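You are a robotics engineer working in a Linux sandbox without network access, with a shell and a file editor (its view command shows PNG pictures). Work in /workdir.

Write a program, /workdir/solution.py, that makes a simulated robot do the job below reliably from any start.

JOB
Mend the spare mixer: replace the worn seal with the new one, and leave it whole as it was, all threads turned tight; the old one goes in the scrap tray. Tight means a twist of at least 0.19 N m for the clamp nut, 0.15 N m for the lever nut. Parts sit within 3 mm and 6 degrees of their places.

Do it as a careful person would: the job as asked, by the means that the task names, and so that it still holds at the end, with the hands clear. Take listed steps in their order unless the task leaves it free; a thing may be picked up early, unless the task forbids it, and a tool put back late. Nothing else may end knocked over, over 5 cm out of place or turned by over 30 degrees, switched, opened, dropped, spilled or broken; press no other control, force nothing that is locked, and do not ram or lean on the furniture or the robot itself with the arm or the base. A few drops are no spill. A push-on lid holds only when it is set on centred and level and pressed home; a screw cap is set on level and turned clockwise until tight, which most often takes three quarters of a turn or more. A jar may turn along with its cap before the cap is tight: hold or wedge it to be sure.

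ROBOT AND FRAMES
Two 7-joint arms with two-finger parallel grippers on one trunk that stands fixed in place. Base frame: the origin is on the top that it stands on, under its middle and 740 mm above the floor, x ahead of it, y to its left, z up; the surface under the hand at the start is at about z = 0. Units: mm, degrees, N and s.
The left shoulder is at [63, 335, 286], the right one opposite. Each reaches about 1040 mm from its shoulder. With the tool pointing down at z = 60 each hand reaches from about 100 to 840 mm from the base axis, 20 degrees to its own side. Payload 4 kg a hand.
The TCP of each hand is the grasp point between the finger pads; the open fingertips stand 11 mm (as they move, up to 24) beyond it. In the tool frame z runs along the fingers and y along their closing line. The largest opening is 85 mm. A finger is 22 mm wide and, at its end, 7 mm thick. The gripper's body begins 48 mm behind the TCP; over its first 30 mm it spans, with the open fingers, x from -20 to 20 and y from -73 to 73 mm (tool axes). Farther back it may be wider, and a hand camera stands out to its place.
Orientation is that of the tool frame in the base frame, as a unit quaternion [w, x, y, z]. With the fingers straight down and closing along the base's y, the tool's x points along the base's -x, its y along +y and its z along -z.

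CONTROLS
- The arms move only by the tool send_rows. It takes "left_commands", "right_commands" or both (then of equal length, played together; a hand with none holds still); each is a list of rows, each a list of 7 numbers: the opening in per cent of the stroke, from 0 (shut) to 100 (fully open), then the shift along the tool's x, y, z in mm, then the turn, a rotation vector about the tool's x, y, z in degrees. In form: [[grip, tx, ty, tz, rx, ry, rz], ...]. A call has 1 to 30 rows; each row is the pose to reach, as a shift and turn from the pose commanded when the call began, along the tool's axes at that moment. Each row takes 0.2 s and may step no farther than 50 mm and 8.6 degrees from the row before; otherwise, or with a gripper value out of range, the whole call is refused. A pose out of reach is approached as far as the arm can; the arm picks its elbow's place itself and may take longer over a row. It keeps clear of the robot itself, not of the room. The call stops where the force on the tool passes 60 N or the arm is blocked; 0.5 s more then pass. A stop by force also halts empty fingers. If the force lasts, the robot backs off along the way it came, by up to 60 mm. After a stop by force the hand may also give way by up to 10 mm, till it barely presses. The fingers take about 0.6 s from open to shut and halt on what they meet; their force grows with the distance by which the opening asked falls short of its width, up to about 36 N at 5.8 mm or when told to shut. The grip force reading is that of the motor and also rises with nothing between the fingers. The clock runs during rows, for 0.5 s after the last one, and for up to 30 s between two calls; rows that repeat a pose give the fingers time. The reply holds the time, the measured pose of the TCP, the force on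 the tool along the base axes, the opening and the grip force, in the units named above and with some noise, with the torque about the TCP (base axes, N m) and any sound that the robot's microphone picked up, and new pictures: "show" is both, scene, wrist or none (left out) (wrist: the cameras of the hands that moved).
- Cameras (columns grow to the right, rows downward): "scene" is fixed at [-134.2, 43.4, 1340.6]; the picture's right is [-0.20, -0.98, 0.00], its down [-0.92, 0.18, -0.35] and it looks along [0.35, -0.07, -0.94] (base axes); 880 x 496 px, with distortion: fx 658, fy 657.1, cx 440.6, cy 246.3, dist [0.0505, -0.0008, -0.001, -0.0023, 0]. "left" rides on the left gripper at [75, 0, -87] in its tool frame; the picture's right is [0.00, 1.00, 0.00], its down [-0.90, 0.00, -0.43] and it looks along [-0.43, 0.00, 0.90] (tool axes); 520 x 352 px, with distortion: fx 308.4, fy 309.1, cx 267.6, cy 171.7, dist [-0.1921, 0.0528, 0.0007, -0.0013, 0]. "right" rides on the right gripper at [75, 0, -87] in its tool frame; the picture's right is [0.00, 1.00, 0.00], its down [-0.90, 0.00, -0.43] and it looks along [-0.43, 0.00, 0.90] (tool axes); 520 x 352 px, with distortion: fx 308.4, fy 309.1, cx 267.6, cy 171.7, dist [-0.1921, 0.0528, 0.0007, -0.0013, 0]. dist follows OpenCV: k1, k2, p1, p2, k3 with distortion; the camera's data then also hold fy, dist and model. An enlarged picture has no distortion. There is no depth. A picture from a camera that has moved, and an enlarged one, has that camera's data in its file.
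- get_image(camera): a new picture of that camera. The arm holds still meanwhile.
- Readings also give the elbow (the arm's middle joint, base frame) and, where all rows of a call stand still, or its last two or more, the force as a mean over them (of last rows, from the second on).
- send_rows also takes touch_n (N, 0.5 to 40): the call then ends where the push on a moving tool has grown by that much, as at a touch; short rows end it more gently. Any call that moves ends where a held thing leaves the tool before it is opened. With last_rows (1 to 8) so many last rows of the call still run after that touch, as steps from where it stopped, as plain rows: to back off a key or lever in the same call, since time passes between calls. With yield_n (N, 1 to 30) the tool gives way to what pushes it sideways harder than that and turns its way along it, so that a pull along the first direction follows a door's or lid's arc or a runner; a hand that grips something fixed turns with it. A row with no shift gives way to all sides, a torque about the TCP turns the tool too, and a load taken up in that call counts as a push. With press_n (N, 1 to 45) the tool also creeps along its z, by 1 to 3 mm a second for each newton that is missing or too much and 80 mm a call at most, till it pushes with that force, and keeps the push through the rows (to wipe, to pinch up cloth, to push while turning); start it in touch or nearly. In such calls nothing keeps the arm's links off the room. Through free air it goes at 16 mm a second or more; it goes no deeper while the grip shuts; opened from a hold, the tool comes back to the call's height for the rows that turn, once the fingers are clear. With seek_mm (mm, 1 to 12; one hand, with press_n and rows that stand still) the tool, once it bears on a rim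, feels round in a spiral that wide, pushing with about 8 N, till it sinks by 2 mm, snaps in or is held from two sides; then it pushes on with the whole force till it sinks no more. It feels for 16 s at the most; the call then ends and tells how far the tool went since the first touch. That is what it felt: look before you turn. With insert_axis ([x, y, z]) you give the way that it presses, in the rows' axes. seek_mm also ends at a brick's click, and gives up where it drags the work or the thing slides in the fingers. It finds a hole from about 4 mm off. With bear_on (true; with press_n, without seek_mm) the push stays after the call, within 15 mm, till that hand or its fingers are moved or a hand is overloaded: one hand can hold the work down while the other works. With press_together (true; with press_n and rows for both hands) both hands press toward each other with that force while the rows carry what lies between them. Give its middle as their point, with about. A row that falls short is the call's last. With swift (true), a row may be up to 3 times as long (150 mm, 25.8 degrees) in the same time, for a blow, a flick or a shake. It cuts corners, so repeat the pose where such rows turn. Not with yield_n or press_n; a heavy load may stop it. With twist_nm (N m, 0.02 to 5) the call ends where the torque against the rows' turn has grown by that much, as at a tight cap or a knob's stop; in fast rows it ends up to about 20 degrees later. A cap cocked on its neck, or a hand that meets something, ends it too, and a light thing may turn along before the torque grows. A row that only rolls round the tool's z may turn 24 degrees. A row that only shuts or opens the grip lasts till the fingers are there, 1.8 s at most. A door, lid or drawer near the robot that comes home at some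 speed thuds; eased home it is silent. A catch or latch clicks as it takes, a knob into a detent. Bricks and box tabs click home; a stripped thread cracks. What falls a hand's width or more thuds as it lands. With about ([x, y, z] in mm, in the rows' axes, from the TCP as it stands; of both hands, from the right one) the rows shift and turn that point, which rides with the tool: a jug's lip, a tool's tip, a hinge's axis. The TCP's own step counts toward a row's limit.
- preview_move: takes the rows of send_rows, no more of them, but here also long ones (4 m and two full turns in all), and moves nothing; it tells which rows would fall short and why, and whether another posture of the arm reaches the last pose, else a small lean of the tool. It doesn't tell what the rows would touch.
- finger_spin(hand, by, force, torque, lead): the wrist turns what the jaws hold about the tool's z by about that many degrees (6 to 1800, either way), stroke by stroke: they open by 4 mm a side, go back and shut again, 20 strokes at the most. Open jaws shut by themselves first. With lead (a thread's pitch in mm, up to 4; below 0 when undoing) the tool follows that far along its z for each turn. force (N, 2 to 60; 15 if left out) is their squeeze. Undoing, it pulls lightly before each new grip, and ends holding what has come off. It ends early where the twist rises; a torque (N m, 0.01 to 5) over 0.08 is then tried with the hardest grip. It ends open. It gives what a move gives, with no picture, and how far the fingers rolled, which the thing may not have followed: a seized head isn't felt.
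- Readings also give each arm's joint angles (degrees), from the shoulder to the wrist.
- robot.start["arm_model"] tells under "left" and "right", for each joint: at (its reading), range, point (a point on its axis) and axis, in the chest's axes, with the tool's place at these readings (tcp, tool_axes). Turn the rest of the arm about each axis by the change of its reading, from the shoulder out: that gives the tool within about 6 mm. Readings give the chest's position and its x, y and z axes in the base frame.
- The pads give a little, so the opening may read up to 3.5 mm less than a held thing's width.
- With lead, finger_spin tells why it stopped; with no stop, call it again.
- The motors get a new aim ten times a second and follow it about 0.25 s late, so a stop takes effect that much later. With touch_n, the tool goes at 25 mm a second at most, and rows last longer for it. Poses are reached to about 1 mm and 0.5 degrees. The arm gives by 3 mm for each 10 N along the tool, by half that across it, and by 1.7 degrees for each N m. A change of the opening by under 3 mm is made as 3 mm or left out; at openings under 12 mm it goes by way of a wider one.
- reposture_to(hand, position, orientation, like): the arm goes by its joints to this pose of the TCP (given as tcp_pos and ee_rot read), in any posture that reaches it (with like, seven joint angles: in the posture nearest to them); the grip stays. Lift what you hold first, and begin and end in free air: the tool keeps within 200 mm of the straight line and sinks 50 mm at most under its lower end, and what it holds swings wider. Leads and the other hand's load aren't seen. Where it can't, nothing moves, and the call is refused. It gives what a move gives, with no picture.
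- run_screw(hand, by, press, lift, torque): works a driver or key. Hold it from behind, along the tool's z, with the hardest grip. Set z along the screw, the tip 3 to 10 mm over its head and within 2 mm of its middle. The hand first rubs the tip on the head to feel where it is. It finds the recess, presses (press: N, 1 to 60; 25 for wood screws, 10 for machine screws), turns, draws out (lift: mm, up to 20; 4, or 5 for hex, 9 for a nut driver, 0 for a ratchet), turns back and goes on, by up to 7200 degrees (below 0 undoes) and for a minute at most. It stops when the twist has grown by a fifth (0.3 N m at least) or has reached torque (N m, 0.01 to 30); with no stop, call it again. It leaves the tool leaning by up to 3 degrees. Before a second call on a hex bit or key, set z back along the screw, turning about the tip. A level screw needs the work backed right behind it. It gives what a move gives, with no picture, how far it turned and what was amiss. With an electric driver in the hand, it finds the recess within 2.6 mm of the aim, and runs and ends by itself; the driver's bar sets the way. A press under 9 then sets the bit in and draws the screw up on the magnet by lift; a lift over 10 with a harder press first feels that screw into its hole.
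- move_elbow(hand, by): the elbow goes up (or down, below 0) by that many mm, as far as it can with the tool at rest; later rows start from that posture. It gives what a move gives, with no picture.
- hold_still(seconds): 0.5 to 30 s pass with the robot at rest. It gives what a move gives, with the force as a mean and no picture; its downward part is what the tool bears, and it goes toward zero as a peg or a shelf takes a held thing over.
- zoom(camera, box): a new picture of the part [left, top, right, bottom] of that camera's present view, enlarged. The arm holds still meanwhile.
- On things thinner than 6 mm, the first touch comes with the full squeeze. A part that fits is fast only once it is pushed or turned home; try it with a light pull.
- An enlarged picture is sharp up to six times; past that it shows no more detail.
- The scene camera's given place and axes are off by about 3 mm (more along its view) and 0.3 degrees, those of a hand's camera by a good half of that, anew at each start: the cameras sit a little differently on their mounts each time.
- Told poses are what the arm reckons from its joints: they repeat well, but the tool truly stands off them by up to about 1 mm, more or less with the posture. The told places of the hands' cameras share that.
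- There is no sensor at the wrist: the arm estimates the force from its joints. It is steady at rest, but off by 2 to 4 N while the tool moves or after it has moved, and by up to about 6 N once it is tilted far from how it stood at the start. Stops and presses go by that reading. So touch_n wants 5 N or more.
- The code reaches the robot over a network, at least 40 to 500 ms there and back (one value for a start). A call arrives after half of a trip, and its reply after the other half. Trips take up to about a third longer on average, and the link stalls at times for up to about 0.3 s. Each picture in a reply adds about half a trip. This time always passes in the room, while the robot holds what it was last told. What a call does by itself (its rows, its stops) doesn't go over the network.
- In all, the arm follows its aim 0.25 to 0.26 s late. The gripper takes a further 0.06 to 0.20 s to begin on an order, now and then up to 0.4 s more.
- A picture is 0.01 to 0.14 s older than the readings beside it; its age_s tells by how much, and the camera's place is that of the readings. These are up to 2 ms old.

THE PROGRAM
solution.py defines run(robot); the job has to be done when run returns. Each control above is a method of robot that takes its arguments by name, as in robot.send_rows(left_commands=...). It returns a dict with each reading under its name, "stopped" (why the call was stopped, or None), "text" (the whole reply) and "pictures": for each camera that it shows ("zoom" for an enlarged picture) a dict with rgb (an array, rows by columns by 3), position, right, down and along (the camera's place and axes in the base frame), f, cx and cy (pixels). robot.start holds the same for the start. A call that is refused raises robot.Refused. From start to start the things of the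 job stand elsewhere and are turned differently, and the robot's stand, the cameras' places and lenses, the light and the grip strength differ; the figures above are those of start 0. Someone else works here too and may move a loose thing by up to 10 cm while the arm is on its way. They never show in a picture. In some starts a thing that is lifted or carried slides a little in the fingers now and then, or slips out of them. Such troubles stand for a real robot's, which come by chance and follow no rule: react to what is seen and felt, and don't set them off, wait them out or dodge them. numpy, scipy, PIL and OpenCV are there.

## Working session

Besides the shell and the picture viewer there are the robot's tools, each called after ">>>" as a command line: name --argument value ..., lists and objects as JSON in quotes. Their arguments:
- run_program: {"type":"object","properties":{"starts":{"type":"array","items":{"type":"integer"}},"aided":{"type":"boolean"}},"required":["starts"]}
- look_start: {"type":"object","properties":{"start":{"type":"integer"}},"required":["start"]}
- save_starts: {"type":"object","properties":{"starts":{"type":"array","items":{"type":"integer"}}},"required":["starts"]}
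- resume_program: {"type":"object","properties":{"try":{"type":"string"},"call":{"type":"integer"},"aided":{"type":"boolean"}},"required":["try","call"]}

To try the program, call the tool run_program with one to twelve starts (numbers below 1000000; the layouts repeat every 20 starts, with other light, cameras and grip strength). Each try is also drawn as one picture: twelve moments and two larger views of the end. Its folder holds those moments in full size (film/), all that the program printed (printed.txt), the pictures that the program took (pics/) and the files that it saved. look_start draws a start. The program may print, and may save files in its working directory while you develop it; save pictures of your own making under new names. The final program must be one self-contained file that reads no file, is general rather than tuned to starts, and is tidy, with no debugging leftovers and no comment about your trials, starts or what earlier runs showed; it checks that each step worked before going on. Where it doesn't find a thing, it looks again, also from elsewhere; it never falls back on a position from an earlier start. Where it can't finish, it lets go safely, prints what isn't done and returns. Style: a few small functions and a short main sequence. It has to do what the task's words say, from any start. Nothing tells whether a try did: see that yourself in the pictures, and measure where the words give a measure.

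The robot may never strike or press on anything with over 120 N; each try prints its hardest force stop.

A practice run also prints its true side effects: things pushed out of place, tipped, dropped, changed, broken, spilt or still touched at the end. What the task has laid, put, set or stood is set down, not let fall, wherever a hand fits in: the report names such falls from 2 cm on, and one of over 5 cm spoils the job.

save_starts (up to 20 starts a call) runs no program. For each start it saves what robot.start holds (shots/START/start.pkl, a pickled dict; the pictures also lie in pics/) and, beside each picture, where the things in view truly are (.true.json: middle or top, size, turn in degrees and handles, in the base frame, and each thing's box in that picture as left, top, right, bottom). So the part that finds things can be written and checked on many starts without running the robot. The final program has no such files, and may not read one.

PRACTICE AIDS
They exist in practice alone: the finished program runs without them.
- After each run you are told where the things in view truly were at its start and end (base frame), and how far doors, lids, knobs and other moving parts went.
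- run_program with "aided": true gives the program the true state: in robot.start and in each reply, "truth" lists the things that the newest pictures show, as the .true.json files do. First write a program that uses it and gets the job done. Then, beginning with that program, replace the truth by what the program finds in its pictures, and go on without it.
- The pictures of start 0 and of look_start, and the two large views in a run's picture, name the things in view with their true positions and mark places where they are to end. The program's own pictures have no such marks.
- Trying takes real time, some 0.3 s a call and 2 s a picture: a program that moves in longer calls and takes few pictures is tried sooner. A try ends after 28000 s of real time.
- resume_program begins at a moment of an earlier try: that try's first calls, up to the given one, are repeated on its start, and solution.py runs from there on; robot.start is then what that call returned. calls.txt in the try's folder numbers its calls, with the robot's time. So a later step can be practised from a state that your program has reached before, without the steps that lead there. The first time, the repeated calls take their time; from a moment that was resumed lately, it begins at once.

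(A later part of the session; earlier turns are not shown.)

```bash
cd /workdir; wc -l core.py; sed -n 1,400p core.py
```

```text
1196 core.py
"""Mends the mixer tap: strips it down to the worn seal, scraps that, fits the new one and rebuilds the tap.

Units are mm, degrees and N, in the base frame. A pose is (x, y, z of the foot, yaw, lean about x, lean about y).
A hand's heading is the direction in which its camera stands out.
"""
import copy
from contextlib import suppress
from dataclasses import dataclass, replace

import cv2
import numpy as np
from scipy.spatial.distance import cdist
from scipy.spatial.transform import Rotation

RNG = np.random.default_rng(0)
FLIP = np.diag([1.0, -1.0, -1.0])  # between the tool's axes and the hand's, whose z points up
UP = np.array([0.0, 0.0, 1.0])
OPEN = 85
END = 87
LEANS = (-54, 35)  # between these the hand swings to stand a fallen part up
TABLE = np.stack(np.meshgrid(np.arange(0, 800, 5.0), np.arange(-500, 700, 5.0), [0.0], indexing="ij"), -1)[:, :, 0]


class Trouble(Exception):
    """A step did not work, and may be tried anew."""


class Lost(Exception):
    """A thing cannot be found from anywhere."""


# ---------------------------------------------------------------- geometry

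def wrap(angle, period=360):
    return (angle + period / 2) % period - period / 2


def unit(angle):
    return np.array([np.cos(np.radians(angle)), np.sin(np.radians(angle)), 0.0])


def bearing(vector):
    return np.degrees(np.arctan2(vector[1], vector[0]))


def apart(a, b):
    return np.hypot(a[0] - b[0], a[1] - b[1])


def turn(vector):
    return Rotation.from_rotvec(vector, degrees=True).as_matrix()


def axes_of(poses):
    return Rotation.from_euler("zxy", poses[..., 3:], degrees=True).as_matrix()


def fingertips(width):
    """How far the fingertips stand beyond the TCP at an opening."""
    return 57.15 * np.sqrt(1 - (width / 114.3 - 0.089) ** 2) - 32.6


# ---------------------------------------------------------------- the parts
# An outline holds points on a part's edges, the way each edge runs, the side from which it can be seen,
# and, for the contour of a round wall, the wall's radius along its axis.

def ring(radius, z, x=0, y=0, side=0, face=0):
    out = np.array([unit(a) for a in np.linspace(0, 360, int(18 + 2.5 * radius), endpoint=False)])
    return np.array([radius * out + [x, y, z], 0.2 * np.cross(out, UP), side * out + face * UP, 0 * out])


def line(a, b, count, side=(0, 0, 0), radius=0):
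    run = np.subtract(b, a)
    points, way = a + np.outer((np.arange(count) + 0.5) / count, run), run / np.linalg.norm(run)
    return np.array(np.broadcast_arrays(points, 0.2 * way, side, radius * way))


def join(*pieces):
    return np.concatenate(pieces, axis=1)


def polygon(sides, across, z, count):
    corners = [across / 2 / np.cos(np.pi / sides) * unit(90 + (k + 0.5) * 360 / sides) + z * UP
               for k in range(sides + 1)]
    return join(*(line(a, b, count) for a, b in zip(corners, corners[1:])))


def wall(radius, low, high):
    return join(*(line(low * UP, high * UP, int(6 + 0.6 * (high - low)), radius=r) for r in (radius, -radius)))


def drum(radius, low, high):
    return join(wall(radius, low, high), ring(radius, low, side=1, face=-1), ring(radius, high, side=1, face=1))


def hex_bar(across, low, high):
    """The half of a hexagonal bar that shows when it lies on a flat."""
    corners = [across / 3 ** 0.5 * unit(a) for a in (90, 150, 210, 270)]
    return join(*(line(a + low * UP, a + high * UP, 24) for a in corners),
                *(line(a + z * UP, b + z * UP, 10) for a, b in zip(corners, corners[1:]) for z in (low, high)))


def handle(root, tip):
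    """The two long edges of the lever's handle, at these heights."""
    return join(*(line((24, y, root), (80, y, tip), 20) for y in (-9.5, 9.5)))


def handle_end(z):
    return line((END, -8, z), (END, 8, z), 24)


def is_blue(r, g, b):
    return (b > 1.15 * r + 5) & (b > g)


def is_red(r, g, b):
    return (r > 2.2 * g) & (r > 2.2 * b) & (r > 40)


def is_pale(r, g, b):
    return g > 85


def is_dark(r, g, b):
    return (r < 105) & (g < 90) & ~is_blue(r, g, b)


@dataclass(eq=False)
class Part:
    name: str
    outline: np.ndarray
    width: float
    height: float
    tips: float = 0      # height of the fingertips over its foot when it is gripped
    seat: float = 0      # height of its foot on the mixer
    period: float = 0    # the turn after which it looks the same; 0 for a round part
    flats: float = 0     # the turn between two ways to grip it; 0 for any way
    pitch: float = 0
    turns: float = 0
    tight: float = 0     # the twist, in N m, to which a nut is turned
    tint: object = None  # a test for the colour of its middle
    other: tuple = ()    # another grip: its shift along the yaw, its turn, its width and the fingertips' height
    fallen: bool = False
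    pivot: tuple = ()    # of a fallen part: the height of the point to hold it by, before and after a quarter turn
    slant: float = 0     # of a flat part on its edge: how far to slant it so that it tips over when it is let go

    @property
    def grip(self):
        """Height of the TCP over its foot when it is gripped."""
        return self.tips + fingertips(self.width)

    @property
    def rest(self):
        """Height of its foot when it is set on the mixer and not yet screwed down."""
        return self.seat + self.pitch * self.turns


SEAL = join(ring(17.2, 7), ring(17.2, 0, side=1), ring(4, 7, x=8), ring(4, 7, x=-8),
            ring(2.6, 7, y=10.9), ring(2.6, 7, y=-10.9))
STEM = Part("stem", join(polygon(4, 8.6, 72, 8), *(edge for a in (45, 135, 225, 315) for edge in (
    line(6.2 * unit(a) + 55 * UP, 6.2 * unit(a) + 71 * UP, 8, unit(a)),
    line(6.3 * unit(a) + 54 * UP, 6.3 * unit(a + 90) + 54 * UP, 8, unit(a + 45))))), 9, 55, period=90)
LEVER_NUT = Part("lever nut", join(ring(11.9, 14.2), ring(11.9, 14.2), ring(12, 0.7, side=1)),
                 25, 15, tips=1.5, seat=167, pitch=1, turns=6.1, tight=0.22, tint=is_pale)
LEVER = Part("lever", join(ring(21, 19, side=-1), ring(21, 19, side=-1), ring(21, -0.5, side=1), polygon(4, 9.4, 20, 10),
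                           handle(17, 26), handle_end(27)),
             42, 20, tips=3, seat=147, period=360, flats=360, other=(50, 0, 19, 12))
COVER = Part("cover", join(ring(27.3, 70), ring(11.7, 70), ring(27.5, 0, side=1)), 55, 70, tips=40, seat=76)
CLAMP_NUT = Part("clamp nut", join(polygon(6, 43.2, 63.5, 12), ring(11.2, 63.5), ring(22, 0.3, side=1)),
                 44, 64, tips=36, seat=78.5, period=60, flats=60, pitch=1.5, turns=3, tight=0.3)
RING = Part("thrust ring", join(ring(17.85, 8), ring(11.3, 8), ring(17.85, 0, side=1)), 36, 8, tips=2.5, seat=129)
CARTRIDGE = Part("cartridge", join(ring(17.5, 0, side=1), ring(17.5, 8.3, side=1), ring(17.5, 34.4),
                                   ring(16.6, 35.9, side=1), ring(10.4, 35.8, side=1), ring(10.4, 51.6, side=-1),
                                   ring(9, 53.8, side=1), STEM.outline), 35, 83, tips=15, seat=93, period=90)
WORN_SEAL = Part("worn seal", SEAL, 35, 7, tips=1, seat=86, period=180)
NEW_SEAL = Part("new seal", SEAL, 35, 7, tips=1, seat=86, period=180, tint=is_blue)
BOSS = Part("seal's seat", join(ring(17.8, 10), ring(25.9, 0.3), ring(3.5, 10, x=8), ring(3.5, 10, x=-8)),
            52, 25, seat=76, period=180)
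TRAY = Part("scrap tray", join(*(line((-52, y, 26), (52, y, 26), 24) for y in (-47, 47)),
                               *(line((x, -35, 26), (x, 35, 26), 18) for x in (-64.5, 64.5))),
            130, 4, period=180, tint=is_red)
MIXER_TOP = Part("mixer", join(ring(11.9, 14.2), ring(11.9, 14.2), ring(21, -1, side=-1), ring(27.3, -21, side=1)),
                 55, 15, seat=167)
STAND_TOP, TRAY_FLOOR, TALLEST = 18, 4, 83


def lying(part, outline, hold, width=None, roll=0, **more):
    """A part on its side, its top end pointing along its yaw, placed by the point at `hold` from its foot."""
    radius = part.width / 2
    outline = outline @ turn(roll * UP) @ turn([0, -90, 0])
    outline[0] += [-hold, 0, radius]
    return Part(part.name, outline, width or part.width, part.width, tips=11 - radius / 5, period=360, flats=180,
                fallen=True, pivot=(radius, hold), **more)


def inverted(part, outline, hold, **more):
    """A part that stands on its head, with its outline as it then is."""
    radius = part.width / 2
    return Part(part.name, outline, part.width, part.height, tips=hold + 11 - 1.2 * radius, period=part.period,
                flats=min(part.flats, 180), fallen=True, pivot=(hold, radius), **more)


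def on_edge(part, tint, *more):
    """A flat part that stands upright or leans back from its yaw, placed by a point clear of what it leans on."""
    outline = join(drum(part.width / 2 - 0.15, 0, part.height), *more)
    outline[0] -= part.height / 2 * UP
    for lean, clear in ((90, 0), (72, 7), (54, 7)):
        middle = unit(lean)[:2] @ [part.height, part.width] / 2
        leaning = outline @ turn([0, -lean, 0])
        leaning[0] += [-clear, 0, middle]
        yield Part(part.name, leaning, part.width, 2 * middle, tips=middle - 4, period=360, flats=180, tint=tint,
                   fallen=True, slant=30)


LEVER_ON_SIDE = [lying(LEVER, join(drum(21, 0, 19.5), handle(14, 23), handle(19, 28)), 10, roll=r) for r in (82, -82)]
FALLEN = {
    LEVER_NUT: [lying(LEVER_NUT, drum(12.3, 0.3, 14.7), 12.5, other=(-5, 90, 15, 8)),
                inverted(LEVER_NUT, join(drum(12, 0.7, 14.5), ring(3, 15)), 12.5, tint=is_dark)],
    LEVER: [*LEVER_ON_SIDE, inverted(LEVER, join(drum(21, 1, 21), polygon(4, 9.4, 21, 10), handle(9, 5), handle_end(5)),
                                     17, other=(50, 0, 19, 2))],
    COVER: [lying(COVER, drum(27.5, 0, 70), 42, other=(-7, 90, 70, 30)),
            inverted(COVER, join(drum(27.4, 0, 70), ring(25.5, 70), ring(11.7, 3, side=-1)), 42)],
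    CLAMP_NUT: [lying(CLAMP_NUT, join(wall(22, 0, 18), ring(22, 0, side=1, face=-1), hex_bar(43, 18, 63.5)), 38, 48,
                      other=(-6, 90, 64, 29)),
                inverted(CLAMP_NUT, join(ring(22, 64), ring(20.2, 64), ring(11.2, 7, side=-1), polygon(6, 44, 46, 6)),
                         38)],
    RING: [*on_edge(RING, is_dark, ring(11.3, 8, face=1))],
    CARTRIDGE: [lying(CARTRIDGE, join(drum(17.5, 0, 35), ring(17.5, 8.3, side=1), drum(10.4, 36, 53), wall(5, 54, 72)),
                      24, other=(-6, 90, 36, 29))],
    WORN_SEAL: [*on_edge(WORN_SEAL, is_dark)],
    NEW_SEAL: [*on_edge(NEW_SEAL, is_blue)],
}


def grips(shape, pose):
    """A part and its pose as they are, and told for its other grip, which only serves to bring it into the open."""
    yield shape, pose
    if shape.other:
        along, angle, width, tips = shape.other
        outline = shape.outline.copy()
        outline[0, :, 0] -= along
        yield (replace(shape, outline=outline @ turn(angle * UP), width=width, tips=tips, flats=180, fallen=True, pivot=()),
               pose + [*(along * axes_of(pose)[:, 0]), angle, 0, 0])


def squashed(seal, yaw, share):
    """A seal as it looks between the fingers."""
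    across = unit(90 - yaw)
    return replace(seal, outline=seal.outline @ (np.eye(3) + (share - 1) * np.outer(across, across)))


def stroke(part):
    """How far the wrist turns a nut with one grip."""
    return 0 if not part.pitch else 180 if part.flats else 240


# ---------------------------------------------------------------- seeing

class View:
    """A picture with its camera, and for each direction a map of the distance to the next edge that runs that way."""
    WAYS, TRIALS = 12, 150000

    def __init__(self, picture, mount):
        self.rgb = picture["rgb"]
        self.gain = 128 / max(np.median(self.rgb[..., 1]), 20)
        self.lens = (picture["f"], picture.get("fy", picture["f"]), picture["cx"], picture["cy"],
                     picture.get("dist", [0] * 5))
        self.axes = np.array([picture["right"], picture["down"], picture["along"]], float).T
        self.eye = np.array(picture["position"], float) + mount
        soft = cv2.GaussianBlur(np.log(self.rgb.astype(np.float32) + 70), (0, 0), 0.9) * 1000
        gx, gy = cv2.Sobel(soft, -1, 1, 0), cv2.Sobel(soft, -1, 0, 1)
        channel = np.hypot(gx, gy).argmax(2)[..., None]
        gx, gy = (np.take_along_axis(g, channel, 2)[..., 0] for g in (gx, gy))
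        self.slope = np.hypot(gx, gy)
        low = max(45, 2.5 * np.median(self.slope))
        edges = cv2.Canny(gx.astype(np.int16), gy.astype(np.int16), low, 1.5 * low, L2gradient=True)
        _, label, stats, _ = cv2.connectedComponentsWithStats(edges)
        edges = (edges > 0) & (stats[label, cv2.CC_STAT_AREA] >= 12)
        way = np.degrees(np.arctan2(gx, -gy))
        sorts = (edges & (abs(wrap(way - 180 * k / self.WAYS, 180)) < 16) for k in range(self.WAYS))
        self.gaps = np.stack([cv2.distanceTransform(np.uint8(~sort), cv2.DIST_L2, 5) for sort in sorts])

    def within(self, origin, axes):
        """The same view, told in another frame."""
        other = copy.copy(self)
        other.eye, other.axes = (self.eye - origin) @ axes, axes.T @ self.axes
        return other

    def pixels(self, points):
        fx, fy, cx, cy, (k1, k2, p1, p2, k3) = self.lens
        seen = (points - self.eye) @ self.axes
        x, y = (seen[..., i] / np.maximum(seen[..., 2], 1) for i in (0, 1))
        r2 = x * x + y * y
        if k1:
            bend = 1 + r2 * (k1 + r2 * (k2 + r2 * k3))
            x, y = (x * bend + 2 * p1 * x * y + p2 * (r2 + 2 * x * x),
                    y * bend + 2 * p2 * x * y + p1 * (r2 + 2 * y * y))
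        u, v = cx + fx * x, cy + fy * y
        rows, columns = self.slope.shape
        return u, v, (u > 0) & (u < columns - 1) & (v > 0) & (v < rows - 1) & (r2 < 2)

    def sample(self, image, points):
        """The image's values where the points show, and whether they show."""
        u, v, inside = self.pixels(points)
        return image[np.rint(v * inside).astype(int), np.rint(u * inside).astype(int)], inside

    def match(self, outline, poses, slack):
        """For each pose, the share of the outline that lies within about `slack` mm of an edge."""
        points, ahead, side, bulge = outline[:, None] @ axes_of(poses).transpose(0, 2, 1)
        points += poses[:, None, :3]
        if outline[3].any():
            across = np.cross(bulge, self.eye - points)
            points += across * (np.linalg.norm(outline[3], axis=1) / (np.linalg.norm(across, axis=2) + 1e-9))[..., None]
        u, v, inside = self.pixels(points)
        u2, v2, _ = self.pixels(points + ahead)
        way = np.rint(np.arctan2(v2 - v, u2 - u) * self.WAYS / np.pi).astype(int) % self.WAYS
        gap = self.gaps[way, np.rint(v * inside).astype(int), np.rint(u * inside).astype(int)]
        facing = np.einsum("pni,pni->pn", side, self.eye - points) >= 0
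        pixel = np.linalg.norm(self.eye - poses[:, :3], axis=1)[:, None] / self.lens[0]
        hit = np.exp(-0.5 * gap ** 2 / (0.8 + (slack / pixel) ** 2))
        return (hit * inside * facing).sum(1) / np.maximum(facing.sum(1), 1)

    def refine(self, outline, pose, spread, low=-np.inf, high=np.inf):
        """Closes in on the best pose nearby, with an ever tighter cloud of trial poses."""
        cloud = np.diag(np.square(spread))
        for step in range(14):
            poses = np.clip(RNG.multivariate_normal(pose, cloud, 160), low, high)
            best = poses[np.argsort(-self.match(outline, poses, max(0.12, 0.8 * 0.7 ** step)))[:20]]
            cloud = 0.2 * cloud + 0.8 * (best - pose).T @ (best - pose) / len(best)
            pose = best.mean(0)
        return self.match(outline, pose[None], 0.25)[0], pose

    def tinted(self, part, places):
        """Whether the part would show in this picture, with its colour at or near its middle."""
        if not part.tint:
            return self.pixels(places + part.height / 2 * UP)[2]
        near = (-0.2 * part.width, 0, 0.2 * part.width)
        samples = [self.sample(self.rgb, places + [x, y, part.height]) for x in near for y in near]
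        return np.any([inside & part.tint(*colour.T * self.gain) for colour, inside in samples], 0)

    def find(self, part, guess, reach, tries=3):
        """The best fits of a part within `reach` of a guessed pose, as (score, pose), the best first."""
        steps = np.array([2.5, 2.5, 3, min(10, 250 / np.abs(part.outline[0, :, :2]).max()), 5, 5])
        low, high = np.subtract(guess, reach), np.add(guess, reach)
        reach = np.minimum(reach, [np.inf, np.inf, np.inf, part.period / 2, 90, 90])
        ticks = [g + s * np.arange(-(r // s), r // s + 1) for g, r, s in zip(guess, reach, steps)]
        places, angles = (np.stack(np.meshgrid(*three), -1).reshape(-1, 3) for three in (ticks[:3], ticks[3:]))
        places = places[self.tinted(part, places)]
        count = len(places) * len(angles)
        trials = np.arange(count) if count < self.TRIALS else RNG.integers(count, size=self.TRIALS)
        coarse = max(1, count / self.TRIALS) ** 0.2
        poses = np.c_[places[trials // len(angles)], angles[trials % len(angles)]]
        sparse = part.outline[:, ::4 if len(poses) > 3000 else 1]
        score = np.hstack([self.match(sparse, chunk, coarse) for chunk in np.array_split(poses, 1 + len(poses) // 2000)])
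        fits = []
        while len(fits) < tries and score.any():
            pose = poses[score.argmax()]
            fits.append(self.refine(part.outline, pose, np.minimum(reach, 0.6 * coarse * steps), low, high))
            score[(abs(poses - pose) < 1.5 * steps).all(1)] = 0
        fits = [fit for fit in fits if self.tinted(part, fit[1][:3])]
        return sorted(fits, key=lambda fit: -fit[0]) or [(0, np.array(guess, float))]


class Stereo(View):
    """Several views of one place, judged together."""

    def __init__(self, views):
        self.views, self.tinted = views, views[0].tinted

    def match(self, outline, poses, slack):
        return np.mean([view.match(outline, poses, slack + 0.4) for view in self.views], 0)


def bare_table(views):
    """Places that some view shows as bare wood, and places along their borders."""
    near = (abs(TABLE[..., :2] - (230, 100)) < (130, 220)).all(2)
    hues = [np.diff(np.log(cv2.blur(view.rgb, (3, 3)) + 5.0)) for view in views]
    samples = [view.sample(hue, TABLE) for view, hue in zip(views, hues)]
    usual = np.median(np.vstack([hue[inside & near] for hue, inside in samples]), 0)
    bare = np.zeros(TABLE.shape[:2], np.uint8)
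    for view, hue in zip(views, hues):
        wood = (np.linalg.norm(hue - usual, axis=2) < 0.17) & (view.slope < max(150, 5 * np.median(view.slope)))
        shown, inside = view.sample(cv2.erode(np.uint8(wood), np.ones((3, 3))), TABLE)
        bare |= shown & inside
    bare = cv2.medianBlur(bare, 3)
    border = (cv2.dilate(bare, np.ones((3, 3))) > bare) & (np.indices(bare.shape).sum(0) % 2 == 0)
    return TABLE[::2, ::2][bare[::2, ::2] > 0], TABLE[border][:, :2]


def changes(before, after, known):
    """Where two views from one place show the table differently, known discs aside. The plainest come first."""
    old, new = (np.log(cv2.blur(view.rgb, (2, 2)) + np.float32(20)) for view in (before, after))
    new -= np.median(new - old, (0, 1))
    excess = np.maximum(new - cv2.dilate(old, np.ones((5, 5))), cv2.erode(old, np.ones((5, 5))) - new).max(2)
    contrast = np.multiply(*after.sample(cv2.blur(np.clip(excess - 0.1, 0, 0.3), (3, 3)), TABLE + 12 * UP))
    for x, y, radius, top in known:
        for z in np.linspace(0, top, 8):
            scale = (after.eye[2] - 12) / (after.eye[2] - z)
            middle = after.eye[:2] + scale * ([x, y] - after.eye[:2])
            contrast[np.linalg.norm(TABLE[..., :2] - middle, axis=2) < scale * radius + 6] = 0
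```

```bash
cd /workdir; sed -n 401,800p core.py
```

```text
    contrast = cv2.GaussianBlur(contrast, (0, 0), 2.5)
    peaks = (contrast == cv2.dilate(contrast, np.ones((13, 13)))) & (contrast > 0.01)
    return TABLE[peaks][np.argsort(-contrast[peaks])]


# ---------------------------------------------------------------- moving

class Arm:
    """Steers one hand, or the part that it holds: `to` plans a stretch of the way and `run` drives what is planned."""

    def __init__(self, robot, side):
        self.robot, self.side, self.sign = robot, side, 1 if side == "left" else -1
        self.shoulder = np.add(robot.start["arm_model"][side]["point"][1], robot.start["chest position"])
        self.reply, self.width, self.snapped = robot.start, OPEN, False
        self.picture = robot.start["pictures"][side]
        self.start = self.measured()
        self.mount = np.zeros(3)  # how far the camera sits off its told place, in the hand's axes
        self.believe(*self.start, 0)
        self.lean().let_go()

    def reading(self, name):
        return self.reply[f"{self.side}_{name}"]

    def measured(self):
        w, x, y, z = self.reading("ee_rot")
        return np.array(self.reading("tcp_pos"), float), Rotation.from_quat([x, y, z, w]).as_matrix() @ FLIP

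    def believe(self, place, axes, near):
        """Takes this as the commanded pose. The heading counts on past a full turn, from `near`."""
        self.heading = near + wrap(bearing(axes[:, 0]) - near)
        lean = Rotation.from_matrix(turn(-self.heading * UP) @ axes).as_rotvec(degrees=True)
        self.path = [(self.width, place, self.heading, lean)]

    def halt(self):
        """Drops what is planned, and keeps the lean that the hand has."""
        self.path = self.path[:1]
        self.level = self.path[0][3]

    def let_go(self):
        self.offset, self.holding = np.zeros(3), False

    def hold(self, offset):
        """From now on places are those of a point of the held part, given in the hand's axes."""
        self.offset, self.holding = np.array(offset, float), True

    def lean(self, about_x=0, about_y=0):
        """Sets the lean that the hand takes on over the next stretch."""
        self.level = np.array([about_x, about_y, 0.0])
        return self

    @property
    def place(self):
        place, axes = self.measured()
        return place + axes @ self.offset

    def easy(self, place):
        """The heading that leaves the wrist in the middle of its range."""
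        return bearing(place[:2] - self.shoulder[:2])

    def nearest(self, xy, z):
        """The place next to a given one that the arm reaches at this height."""
        out, limit = xy[:2] - self.shoulder[:2], np.sqrt(720 ** 2 - (z + 310 - self.shoulder[2]) ** 2)
        return self.shoulder[:2] + out * min(1, limit / np.linalg.norm(out))

    def detour(self, xy):
        """The place halfway to another, moved out where that keeps the elbow from swinging over the shoulder."""
        ends = np.array([self.place[:2], xy[:2]]) - self.shoulder[:2]
        reach = min(360, *np.linalg.norm(ends, axis=1))
        return self.shoulder[:2] + ends.mean(0) * max(1, reach / np.linalg.norm(ends.mean(0)))

    def can_swing(self, places, heading):
        """Whether the wrist stays neither too near to the shoulder nor too far while the hand swings at these places."""
        wrists = [places + 330 * turn(lean * unit(heading + 90)) @ UP for lean in (0, *LEANS)]
        return (abs(np.linalg.norm(wrists - self.shoulder, axis=2) - 510) < 175).all(0)

    def to(self, xy=None, z=None, heading=None, width=None, pace=35, roll=23):
        _, place, heading0, lean0 = self.path[-1]
        start = place + turn(heading0 * UP) @ turn(lean0) @ self.offset
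        goal = np.array([*(start if xy is None else xy)[:2], start[2] if z is None else z])
        swing = 0 if heading is None else heading - heading0
        self.width = self.width if width is None else min(width, OPEN)
        if self.level.any() or np.linalg.norm(goal - start) > 0.015 * abs(swing):
            roll = min(roll, 7.4)  # only a pure roll may be fast
        count = int(np.ceil(max(1, np.linalg.norm(goal - start) / pace, abs(swing) / roll,
                                np.linalg.norm(self.level - lean0) / 4)))
        for share in np.arange(1, count + 1) / count:
            way, lean = heading0 + share * swing, lean0 + share * (self.level - lean0)
            place = start + share * (goal - start) - turn(way * UP) @ turn(lean) @ self.offset
            self.path.append((self.width, place, way, lean))
        return self

    def send(self, rows, **how):
        """Sends rows and tells why they stopped."""
        self.reply = self.robot.send_rows(**{f"{self.side}_commands": rows}, show="none", **how)
        self.snapped |= "snap" in self.reply["text"].partition("heard:")[2].partition("\n")[0]
        if self.holding and "held thing" in (self.reply["stopped"] or ""):
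            self.believe(*self.measured(), self.easy(self.place))
            self.let_go()
            raise Trouble("it slipped out of the fingers")
        return self.reply["stopped"]

    def run(self, **limits):
        """Drives the planned way. Tells whether a touch or a twist ended it early."""
        ahead, self.path = self.path[1:], self.path[:1]
        while ahead:
            _, origin, heading0, lean0 = self.path[0]
            tool = turn(heading0 * UP) @ turn(lean0) @ FLIP
            rolling = np.abs(np.diff([heading0] + [step[2] for step in ahead[:30]])).max() > 7.5
            rows = []
            while ahead and len(rows) < 30 and (rolling or abs(ahead[0][2] - heading0) < 175):
                width, place, heading, lean = ahead.pop(0)
                spin = Rotation.from_matrix(tool.T @ turn(heading * UP) @ turn(lean) @ FLIP).as_rotvec(degrees=True)
                spin = (heading0 - heading) * UP if rolling else spin
                rows.append([float(v) for v in (100 * width / OPEN, *((place - origin) @ tool), *spin)])
            stopped = self.send(rows, **limits)
            if stopped or np.linalg.norm(self.measured()[0] - place) > 15:
                self.believe(*self.measured(), self.easy(place))
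                if not (stopped and limits):
                    raise Trouble(f"the {self.side} arm did not get there: {stopped or 'it fell short'}")
                return True
            axes = tool @ turn(spin) @ FLIP
            far = np.linalg.norm(place - origin) > 10 or abs(heading - heading0) > 30
            if far and not limits and (self.width or self.holding):  # in free air, mend the drift of the summed steps
                seen, seen_axes = self.measured()
                place, axes = (place + seen) / 2, Rotation.from_matrix([axes, seen_axes]).mean().as_matrix()
            self.believe(place, axes, heading)
        return False

    def lower(self, xy, z, force=7):
        """Feels its way down to a height, or to what bears it before that. Gives the height that it has reached."""
        for _ in range(6):
            before = self.place[2]
            if not self.to(xy, z, pace=5).run(touch_n=force) or before - self.place[2] < 1.5:
                break
        return self.place[2]

    def seek(self, reach):
        """Feels round for the hole under the held part and pushes the part in."""
        self.send([[0] * 7] * 8, press_n=10, seek_mm=reach)
        self.believe(*self.measured(), self.heading)

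    def rise(self, z):
        """Goes straight up to a height, and only then rights the empty hand."""
        if self.place[2] < z - 3:
            self.to(z=z, pace=20)
        return self if self.holding else self.unlean()

    def unlean(self):
        if self.level.any():
            self.lean().to().run()
        return self

    @property
    def tangled(self):
        """Whether the elbow has swung over the shoulder or the wrist is bent the other way."""
        joints = self.reading("joint angles")
        return joints[1] < 0 or joints[5] < 10

    def straighten(self, place):
        """Goes by the joints to a place in free air, elbow up and wrist in the middle of its range."""
        if self.place[2] < 297:
            self.to(self.nearest(self.place, 300), 300, pace=20).run()
        heading = self.easy(np.array(place))
        x, y, z, w = Rotation.from_matrix(turn(heading * UP) @ FLIP).as_quat()
        try:
            self.reply = self.robot.reposture_to(
                hand=self.side, position=[float(v) for v in place], orientation=[float(v) for v in (w, x, y, z)],
                like=[float(-self.sign * heading), 30, 0, 90, 0, 60, 0])
            self.believe(*self.measured(), heading)
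        except self.robot.Refused:
            self.to(self.detour(place), place[2]).to(place, heading=heading).run()
        if not self.holding:
            self.lean()

    def look(self, point=None, half=45):
        """A picture from the hand's camera: all of it, or enlarged to `half` mm about a point."""
        place, axes = self.measured()
        if point is None:
            return View(self.robot.get_image(camera=self.side)["pictures"][self.side], axes @ self.mount)
        told = self.picture
        sight = self.start[0] + self.start[1] @ axes.T @ (point - place) - told["position"]
        x, y, depth = (sight @ told[name] for name in ("right", "down", "along"))
        rows, columns = told["rgb"].shape[:2]
        size = np.clip(half * told["f"] / depth, 30, rows / 2) * np.array([columns / rows, 1])
        middle = np.clip(np.array([x, y]) * told["f"] / depth + [told["cx"], told["cy"]], size, [columns, rows] - size)
        box = [int(v) for v in (*(middle - size), *(middle + size))]
        return View(self.robot.zoom(camera=self.side, box=box)["pictures"]["zoom"], axes @ self.mount)


def hand_round(part):
    """Discs (x, y, radius, bottom) for the open hand round a part."""
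    jaw = part.width / 2 + 8
    discs = [(0, side * y, radius, part.grip + z) for side in (1, -1)
             for y, radius, z in ((jaw + 3, 11, -fingertips(part.width)), (jaw + 18, 18, 15), (55, 22, 48))]
    return discs + [(0, 0, 45, part.grip + 48), (75, 0, 32, part.grip + 62)]


def footprint(part):
    """Discs (distance along its yaw, radius) for an upright part."""
    return [(0, part.width / 2 + 3)] + [(d, 12) for d in (30, 45, 60, 80) if part is LEVER]


def gaps(discs, places, heading, obstacles):
    """The gap between the obstacles (x, y, radius, top) and a hand made of discs, at each of the places."""
    least = np.full(len(places), np.inf)
    for x, y, radius, bottom in discs:
        centres = places + x * unit(heading) + y * unit(heading + 90)
        gap = cdist(centres[:, :2], obstacles[:, :2]) - obstacles[:, 2] - radius
        gap[obstacles[:, 3] + 5 < centres[:, 2:] + bottom] = np.inf
        least = np.minimum(least, gap.min(1))
    return least


def worth(gap):
    """How good a gap is: more is better up to a point, and none at all is much worse."""
    return np.minimum(gap, 22) + 4 * np.minimum(gap - 3, 0)


# ---------------------------------------------------------------- the job

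RESTS = {"left": (400, 450, 380), "right": (300, -620, 380)}
# Places and headings from which the left hand's camera takes in the table, and more for what it misses there.
LOOKOUTS = [(330, -130, 360, -60), (400, -50, 340, 60), (430, 100, 330, -45), (430, 300, 330, -45), None]
SPARE_LOOKOUTS = [(370, -210, 330, -60), (250, -30, 330, -60), (260, -220, 340, -70)]
# Discs (x, y, radius, bottom) for the room that the hand takes as it swings to stand a part up.
SWEEP = [(0, 0, 60, 0), (-30, 0, 72, 26), (-105, 0, 50, 45), (-165, 0, 55, 85), (-240, 0, 65, 125),
         (25, 0, 72, 45), (110, 0, 40, 14), (170, 0, 55, 190)]


class Job:
    def __init__(self, robot):
        self.robot = robot
        self.left, self.right = Arm(robot, "left"), Arm(robot, "right")
        self.arm = self.left
        self.axes = {}     # the mixer's axis, as each arm reckons it
        self.spout = 0     # the direction of the spout and the lever
        self.stack = [BOSS, WORN_SEAL, CARTRIDGE, RING, CLAMP_NUT, COVER, LEVER, LEVER_NUT]  # what is on the mixer
        self.loose = {}    # the poses of the things on the table
        self.stand = None  # the new seal's pose on its stand
        self.fallen = []   # the parts that have fallen at some time
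        self.views = {}    # the views from the lookouts at the start
        self.bare = []     # the places where the table was bare at the start
        self.clutter = []  # discs (x, y, radius, top) for all else that is on the table
        self.held_yaw = 0  # the held part's yaw against the hand's heading

    @property
    def axis(self):
        return self.axes[self.arm.side]

    @property
    def top(self):
        return max([part.seat + part.height for part in self.stack]
                   + [pose[2] + part.height for part, pose in self.loose.items()])

    @property
    def base(self):
        """The uppermost part on the mixer that sits without play."""
        return [part for part in self.stack if part not in (RING, LEVER)][-1]

    def seat(self, part):
        return np.array([*self.axis, part.seat, self.spout, 0, 0])

    # -------- getting about

    def travel(self, xy, heading=None, over=0):
        """Goes over to a place, high enough to pass the mixer and all that lies on the table."""
        arm = self.arm
        z, width = (self.top + 15, 0) if arm.holding else (self.top + 35 + over, OPEN)
        xy = arm.nearest(np.minimum(xy[:2], [self.axis[0] + 220, np.inf]), z)  # short of the wall behind the mixer
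        if arm.tangled:
            arm.straighten((*xy, 330) if 400 < apart(xy, arm.shoulder) < 600 else (*self.axis, 330))
        heading = arm.easy(xy) if heading is None else heading
        arm.rise(z)
        halfway = heading if abs(heading - arm.heading) > 60 else (heading + arm.heading) / 2
        if halfway == heading:
            arm.to(heading=heading)
        arm.to(arm.detour(xy), max(z, arm.place[2]), halfway, width).to(xy, z, heading).run()

    def use(self, arm):
        """Sends the other arm to its rest and brings this one in."""
        if arm is not self.arm:
            self.arm.straighten(RESTS[self.arm.side])
            arm.straighten((*self.axis, 330))
            self.axes.setdefault(arm.side, self.axis)
            self.arm = arm
        if not arm.mount.any():
            self.calibrate(self.base)

    def arm_for(self, place):
        return min(self.left, self.right, key=lambda arm: max(225, abs(apart(place, arm.shoulder) - 475)))

    def obstacles(self, without=None):
        """Discs (x, y, radius, top) for all that a hand has to stay clear of."""
        tray = self.loose[TRAY]
        discs = [(0, 0, 150, 1000), (*self.axis, 30, self.top), (*self.axis, 75, 45), (*self.stand[:2], 40, 12)]
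        discs += [(*(self.axis + d * unit(self.spout)[:2]), 12, 180 if LEVER in self.stack and d < 90 else 80)
                  for d in range(40, 121, 20)]
        discs += [(x, y, 5, z) for x, y, z in tray[:3] + TRAY.outline[0] @ axes_of(tray).T]
        return np.array(discs + self.footprints(TRAY, without) + self.clutter)

    def footprints(self, *without):
        """Discs for the loose parts."""
        return [(*(pose[:2] + d * unit(pose[3])[:2]), radius, pose[2] + part.height + 10)
                for part, pose in self.loose.items() if part not in without for d, radius in footprint(part)]

    # -------- finding things

    def overlook(self, lookout):
        """The left hand's view from a lookout; without one, the scene camera's while that hand is at its rest."""
        x, y, z, heading = lookout or (*RESTS["left"], 0)
        self.left.straighten((x, y, z))
        self.left.to((x, y), z, heading, OPEN).run()
        return self.left.look() if lookout else View(self.robot.get_image(camera="scene")["pictures"]["scene"], 0)

    def survey(self):
        """Finds the mixer, the new seal, the tray and the bare table."""
        self.right.straighten(RESTS["right"])
        sought, found = {MIXER_TOP: MIXER_TOP.seat, NEW_SEAL: STAND_TOP, TRAY: 0}, {}
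        for lookout in LOOKOUTS + SPARE_LOOKOUTS:
            if sought or lookout in LOOKOUTS:
                self.views[lookout] = view = self.overlook(lookout)
            for part in list(sought) if lookout else ():
                found[part] = self.spot(view, part, [350, 0, sought[part], 180, 0, 0], 350)
                if found[part] is not None:
                    del sought[part]
        if sought:
            raise Lost(f"the {next(iter(sought)).name} was not found")
        self.axes["left"] = found.pop(MIXER_TOP)[:2]
        self.calibrate(LEVER_NUT)
        self.spout = self.inspect(LEVER, 180)[3]
        self.loose, self.stand = found, found[NEW_SEAL]
        self.bare, borders = bare_table([view for lookout, view in self.views.items() if lookout])
        known = self.obstacles()
        borders = borders[(cdist(borders, known[:, :2]) > known[:, 2] + 35).all(1)]
        self.clutter += [(x, y, -10, 280 if x > self.axis[0] + 120 else 150) for x, y in borders]

    def spot(self, view, part, guess, reach):
        """Seeks a part in a wide view and checks it in an enlarged one."""
        for score, pose in view.find(part, guess, [reach, reach, 0, 180, 0, 0], tries=8)[:3]:
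            if score > 0.3 and part is not TRAY:
                score, pose = self.close_up(part, pose).find(part, pose, [5, 5, 0, 20, 0, 0])[0]
            if score > 0.45:
                return pose

    def close_up(self, part, pose):
        return self.arm.look(pose[:3] + 0.7 * part.height * UP, max(32, 0.7 * part.height, 1.1 * part.width))

    def calibrate(self, part):
        """Looks at a part on the mixer from three sides, which gives the mixer's axis and the camera's true place."""
        arm, guess, sides, seen = self.arm, self.axis, [], []
        self.travel(guess)
        for swing in (-110, 0, 110):
            arm.to(guess, self.top + 43).to(heading=arm.easy(guess) + swing).run()
            view = arm.look(np.array([*guess, part.seat + 0.7 * part.height]), max(0.7 * part.width + 12, part.height / 2))
            score, pose = view.find(part, [*guess, part.seat, self.spout, 0, 0], [10, 10, 6, 30, 0, 0])[0]
            if score < 0.4:
                raise Trouble(f"the {part.name} is not where it seemed to be")
            sides.append(np.c_[np.eye(3, 2), -arm.measured()[1]])
            seen.append(pose[:3] - part.seat * UP)
        fit = np.linalg.lstsq(np.vstack(sides), np.hstack(seen), rcond=None)[0]
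        self.axes[arm.side], arm.mount = fit[:2], arm.mount + fit[2:]

    def inspect(self, part, yaws=30):
        """The pose of a part on the mixer. Looks from other sides too, where it doesn't show."""
        arm, seat = self.arm, self.seat(part)
        for swing in (0, 50, -50):
            arm.rise(self.top + 40).to(seat, self.top + 40).to(heading=arm.easy(seat) + swing, width=OPEN).run()
            score, pose = self.close_up(part, seat).find(part, seat, [3, 3, 8, yaws, 0, 0])[0]
            if score > 0.35:
                return pose
        if part is self.stack[-1]:
            self.stack.pop()
        raise Trouble(f"the {part.name} is not seen on the mixer")

    def locate(self, part):
        """Finds a thing on the table anew, from over its last known place or else from around that."""
        last = self.loose[part]
        for shift in [np.zeros(3)] + [70 * unit(a) for a in (0, 120, 240)]:
            heading = self.arm.easy(last)
            self.travel(last[:3] + 30 * unit(heading) + shift, heading)
            view = self.arm.look()
            for reach in (10, 130):
                pose = self.spot(view, part, last, reach)
                if pose is not None:
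                    pose[3] = last[3] + wrap(pose[3] - last[3], part.period or 360)
                    last[:] = pose
                    return last
        if part is not TRAY:
            del self.loose[part]
        raise Trouble(f"the {part.name} was not found again")

    def measure_hold(self, part):
        """Sees how the part sits in the fingers, and has the arm steer by its foot. Tells whether it was seen."""
        arm = self.arm
        guess = [0, 0, arm.offset[2], self.held_yaw, 0, 0]
        view = arm.look(arm.place + 0.6 * part.height * UP, max(0.7 * part.width + 4, 0.55 * part.height))
        view = view.within(*arm.measured())
        soft = part.outline is SEAL
        shapes = [squashed(part, self.held_yaw, share) for share in (1, 0.97, 0.95, 0.93)] if soft else [part]
        for slide in (12, 26):
```

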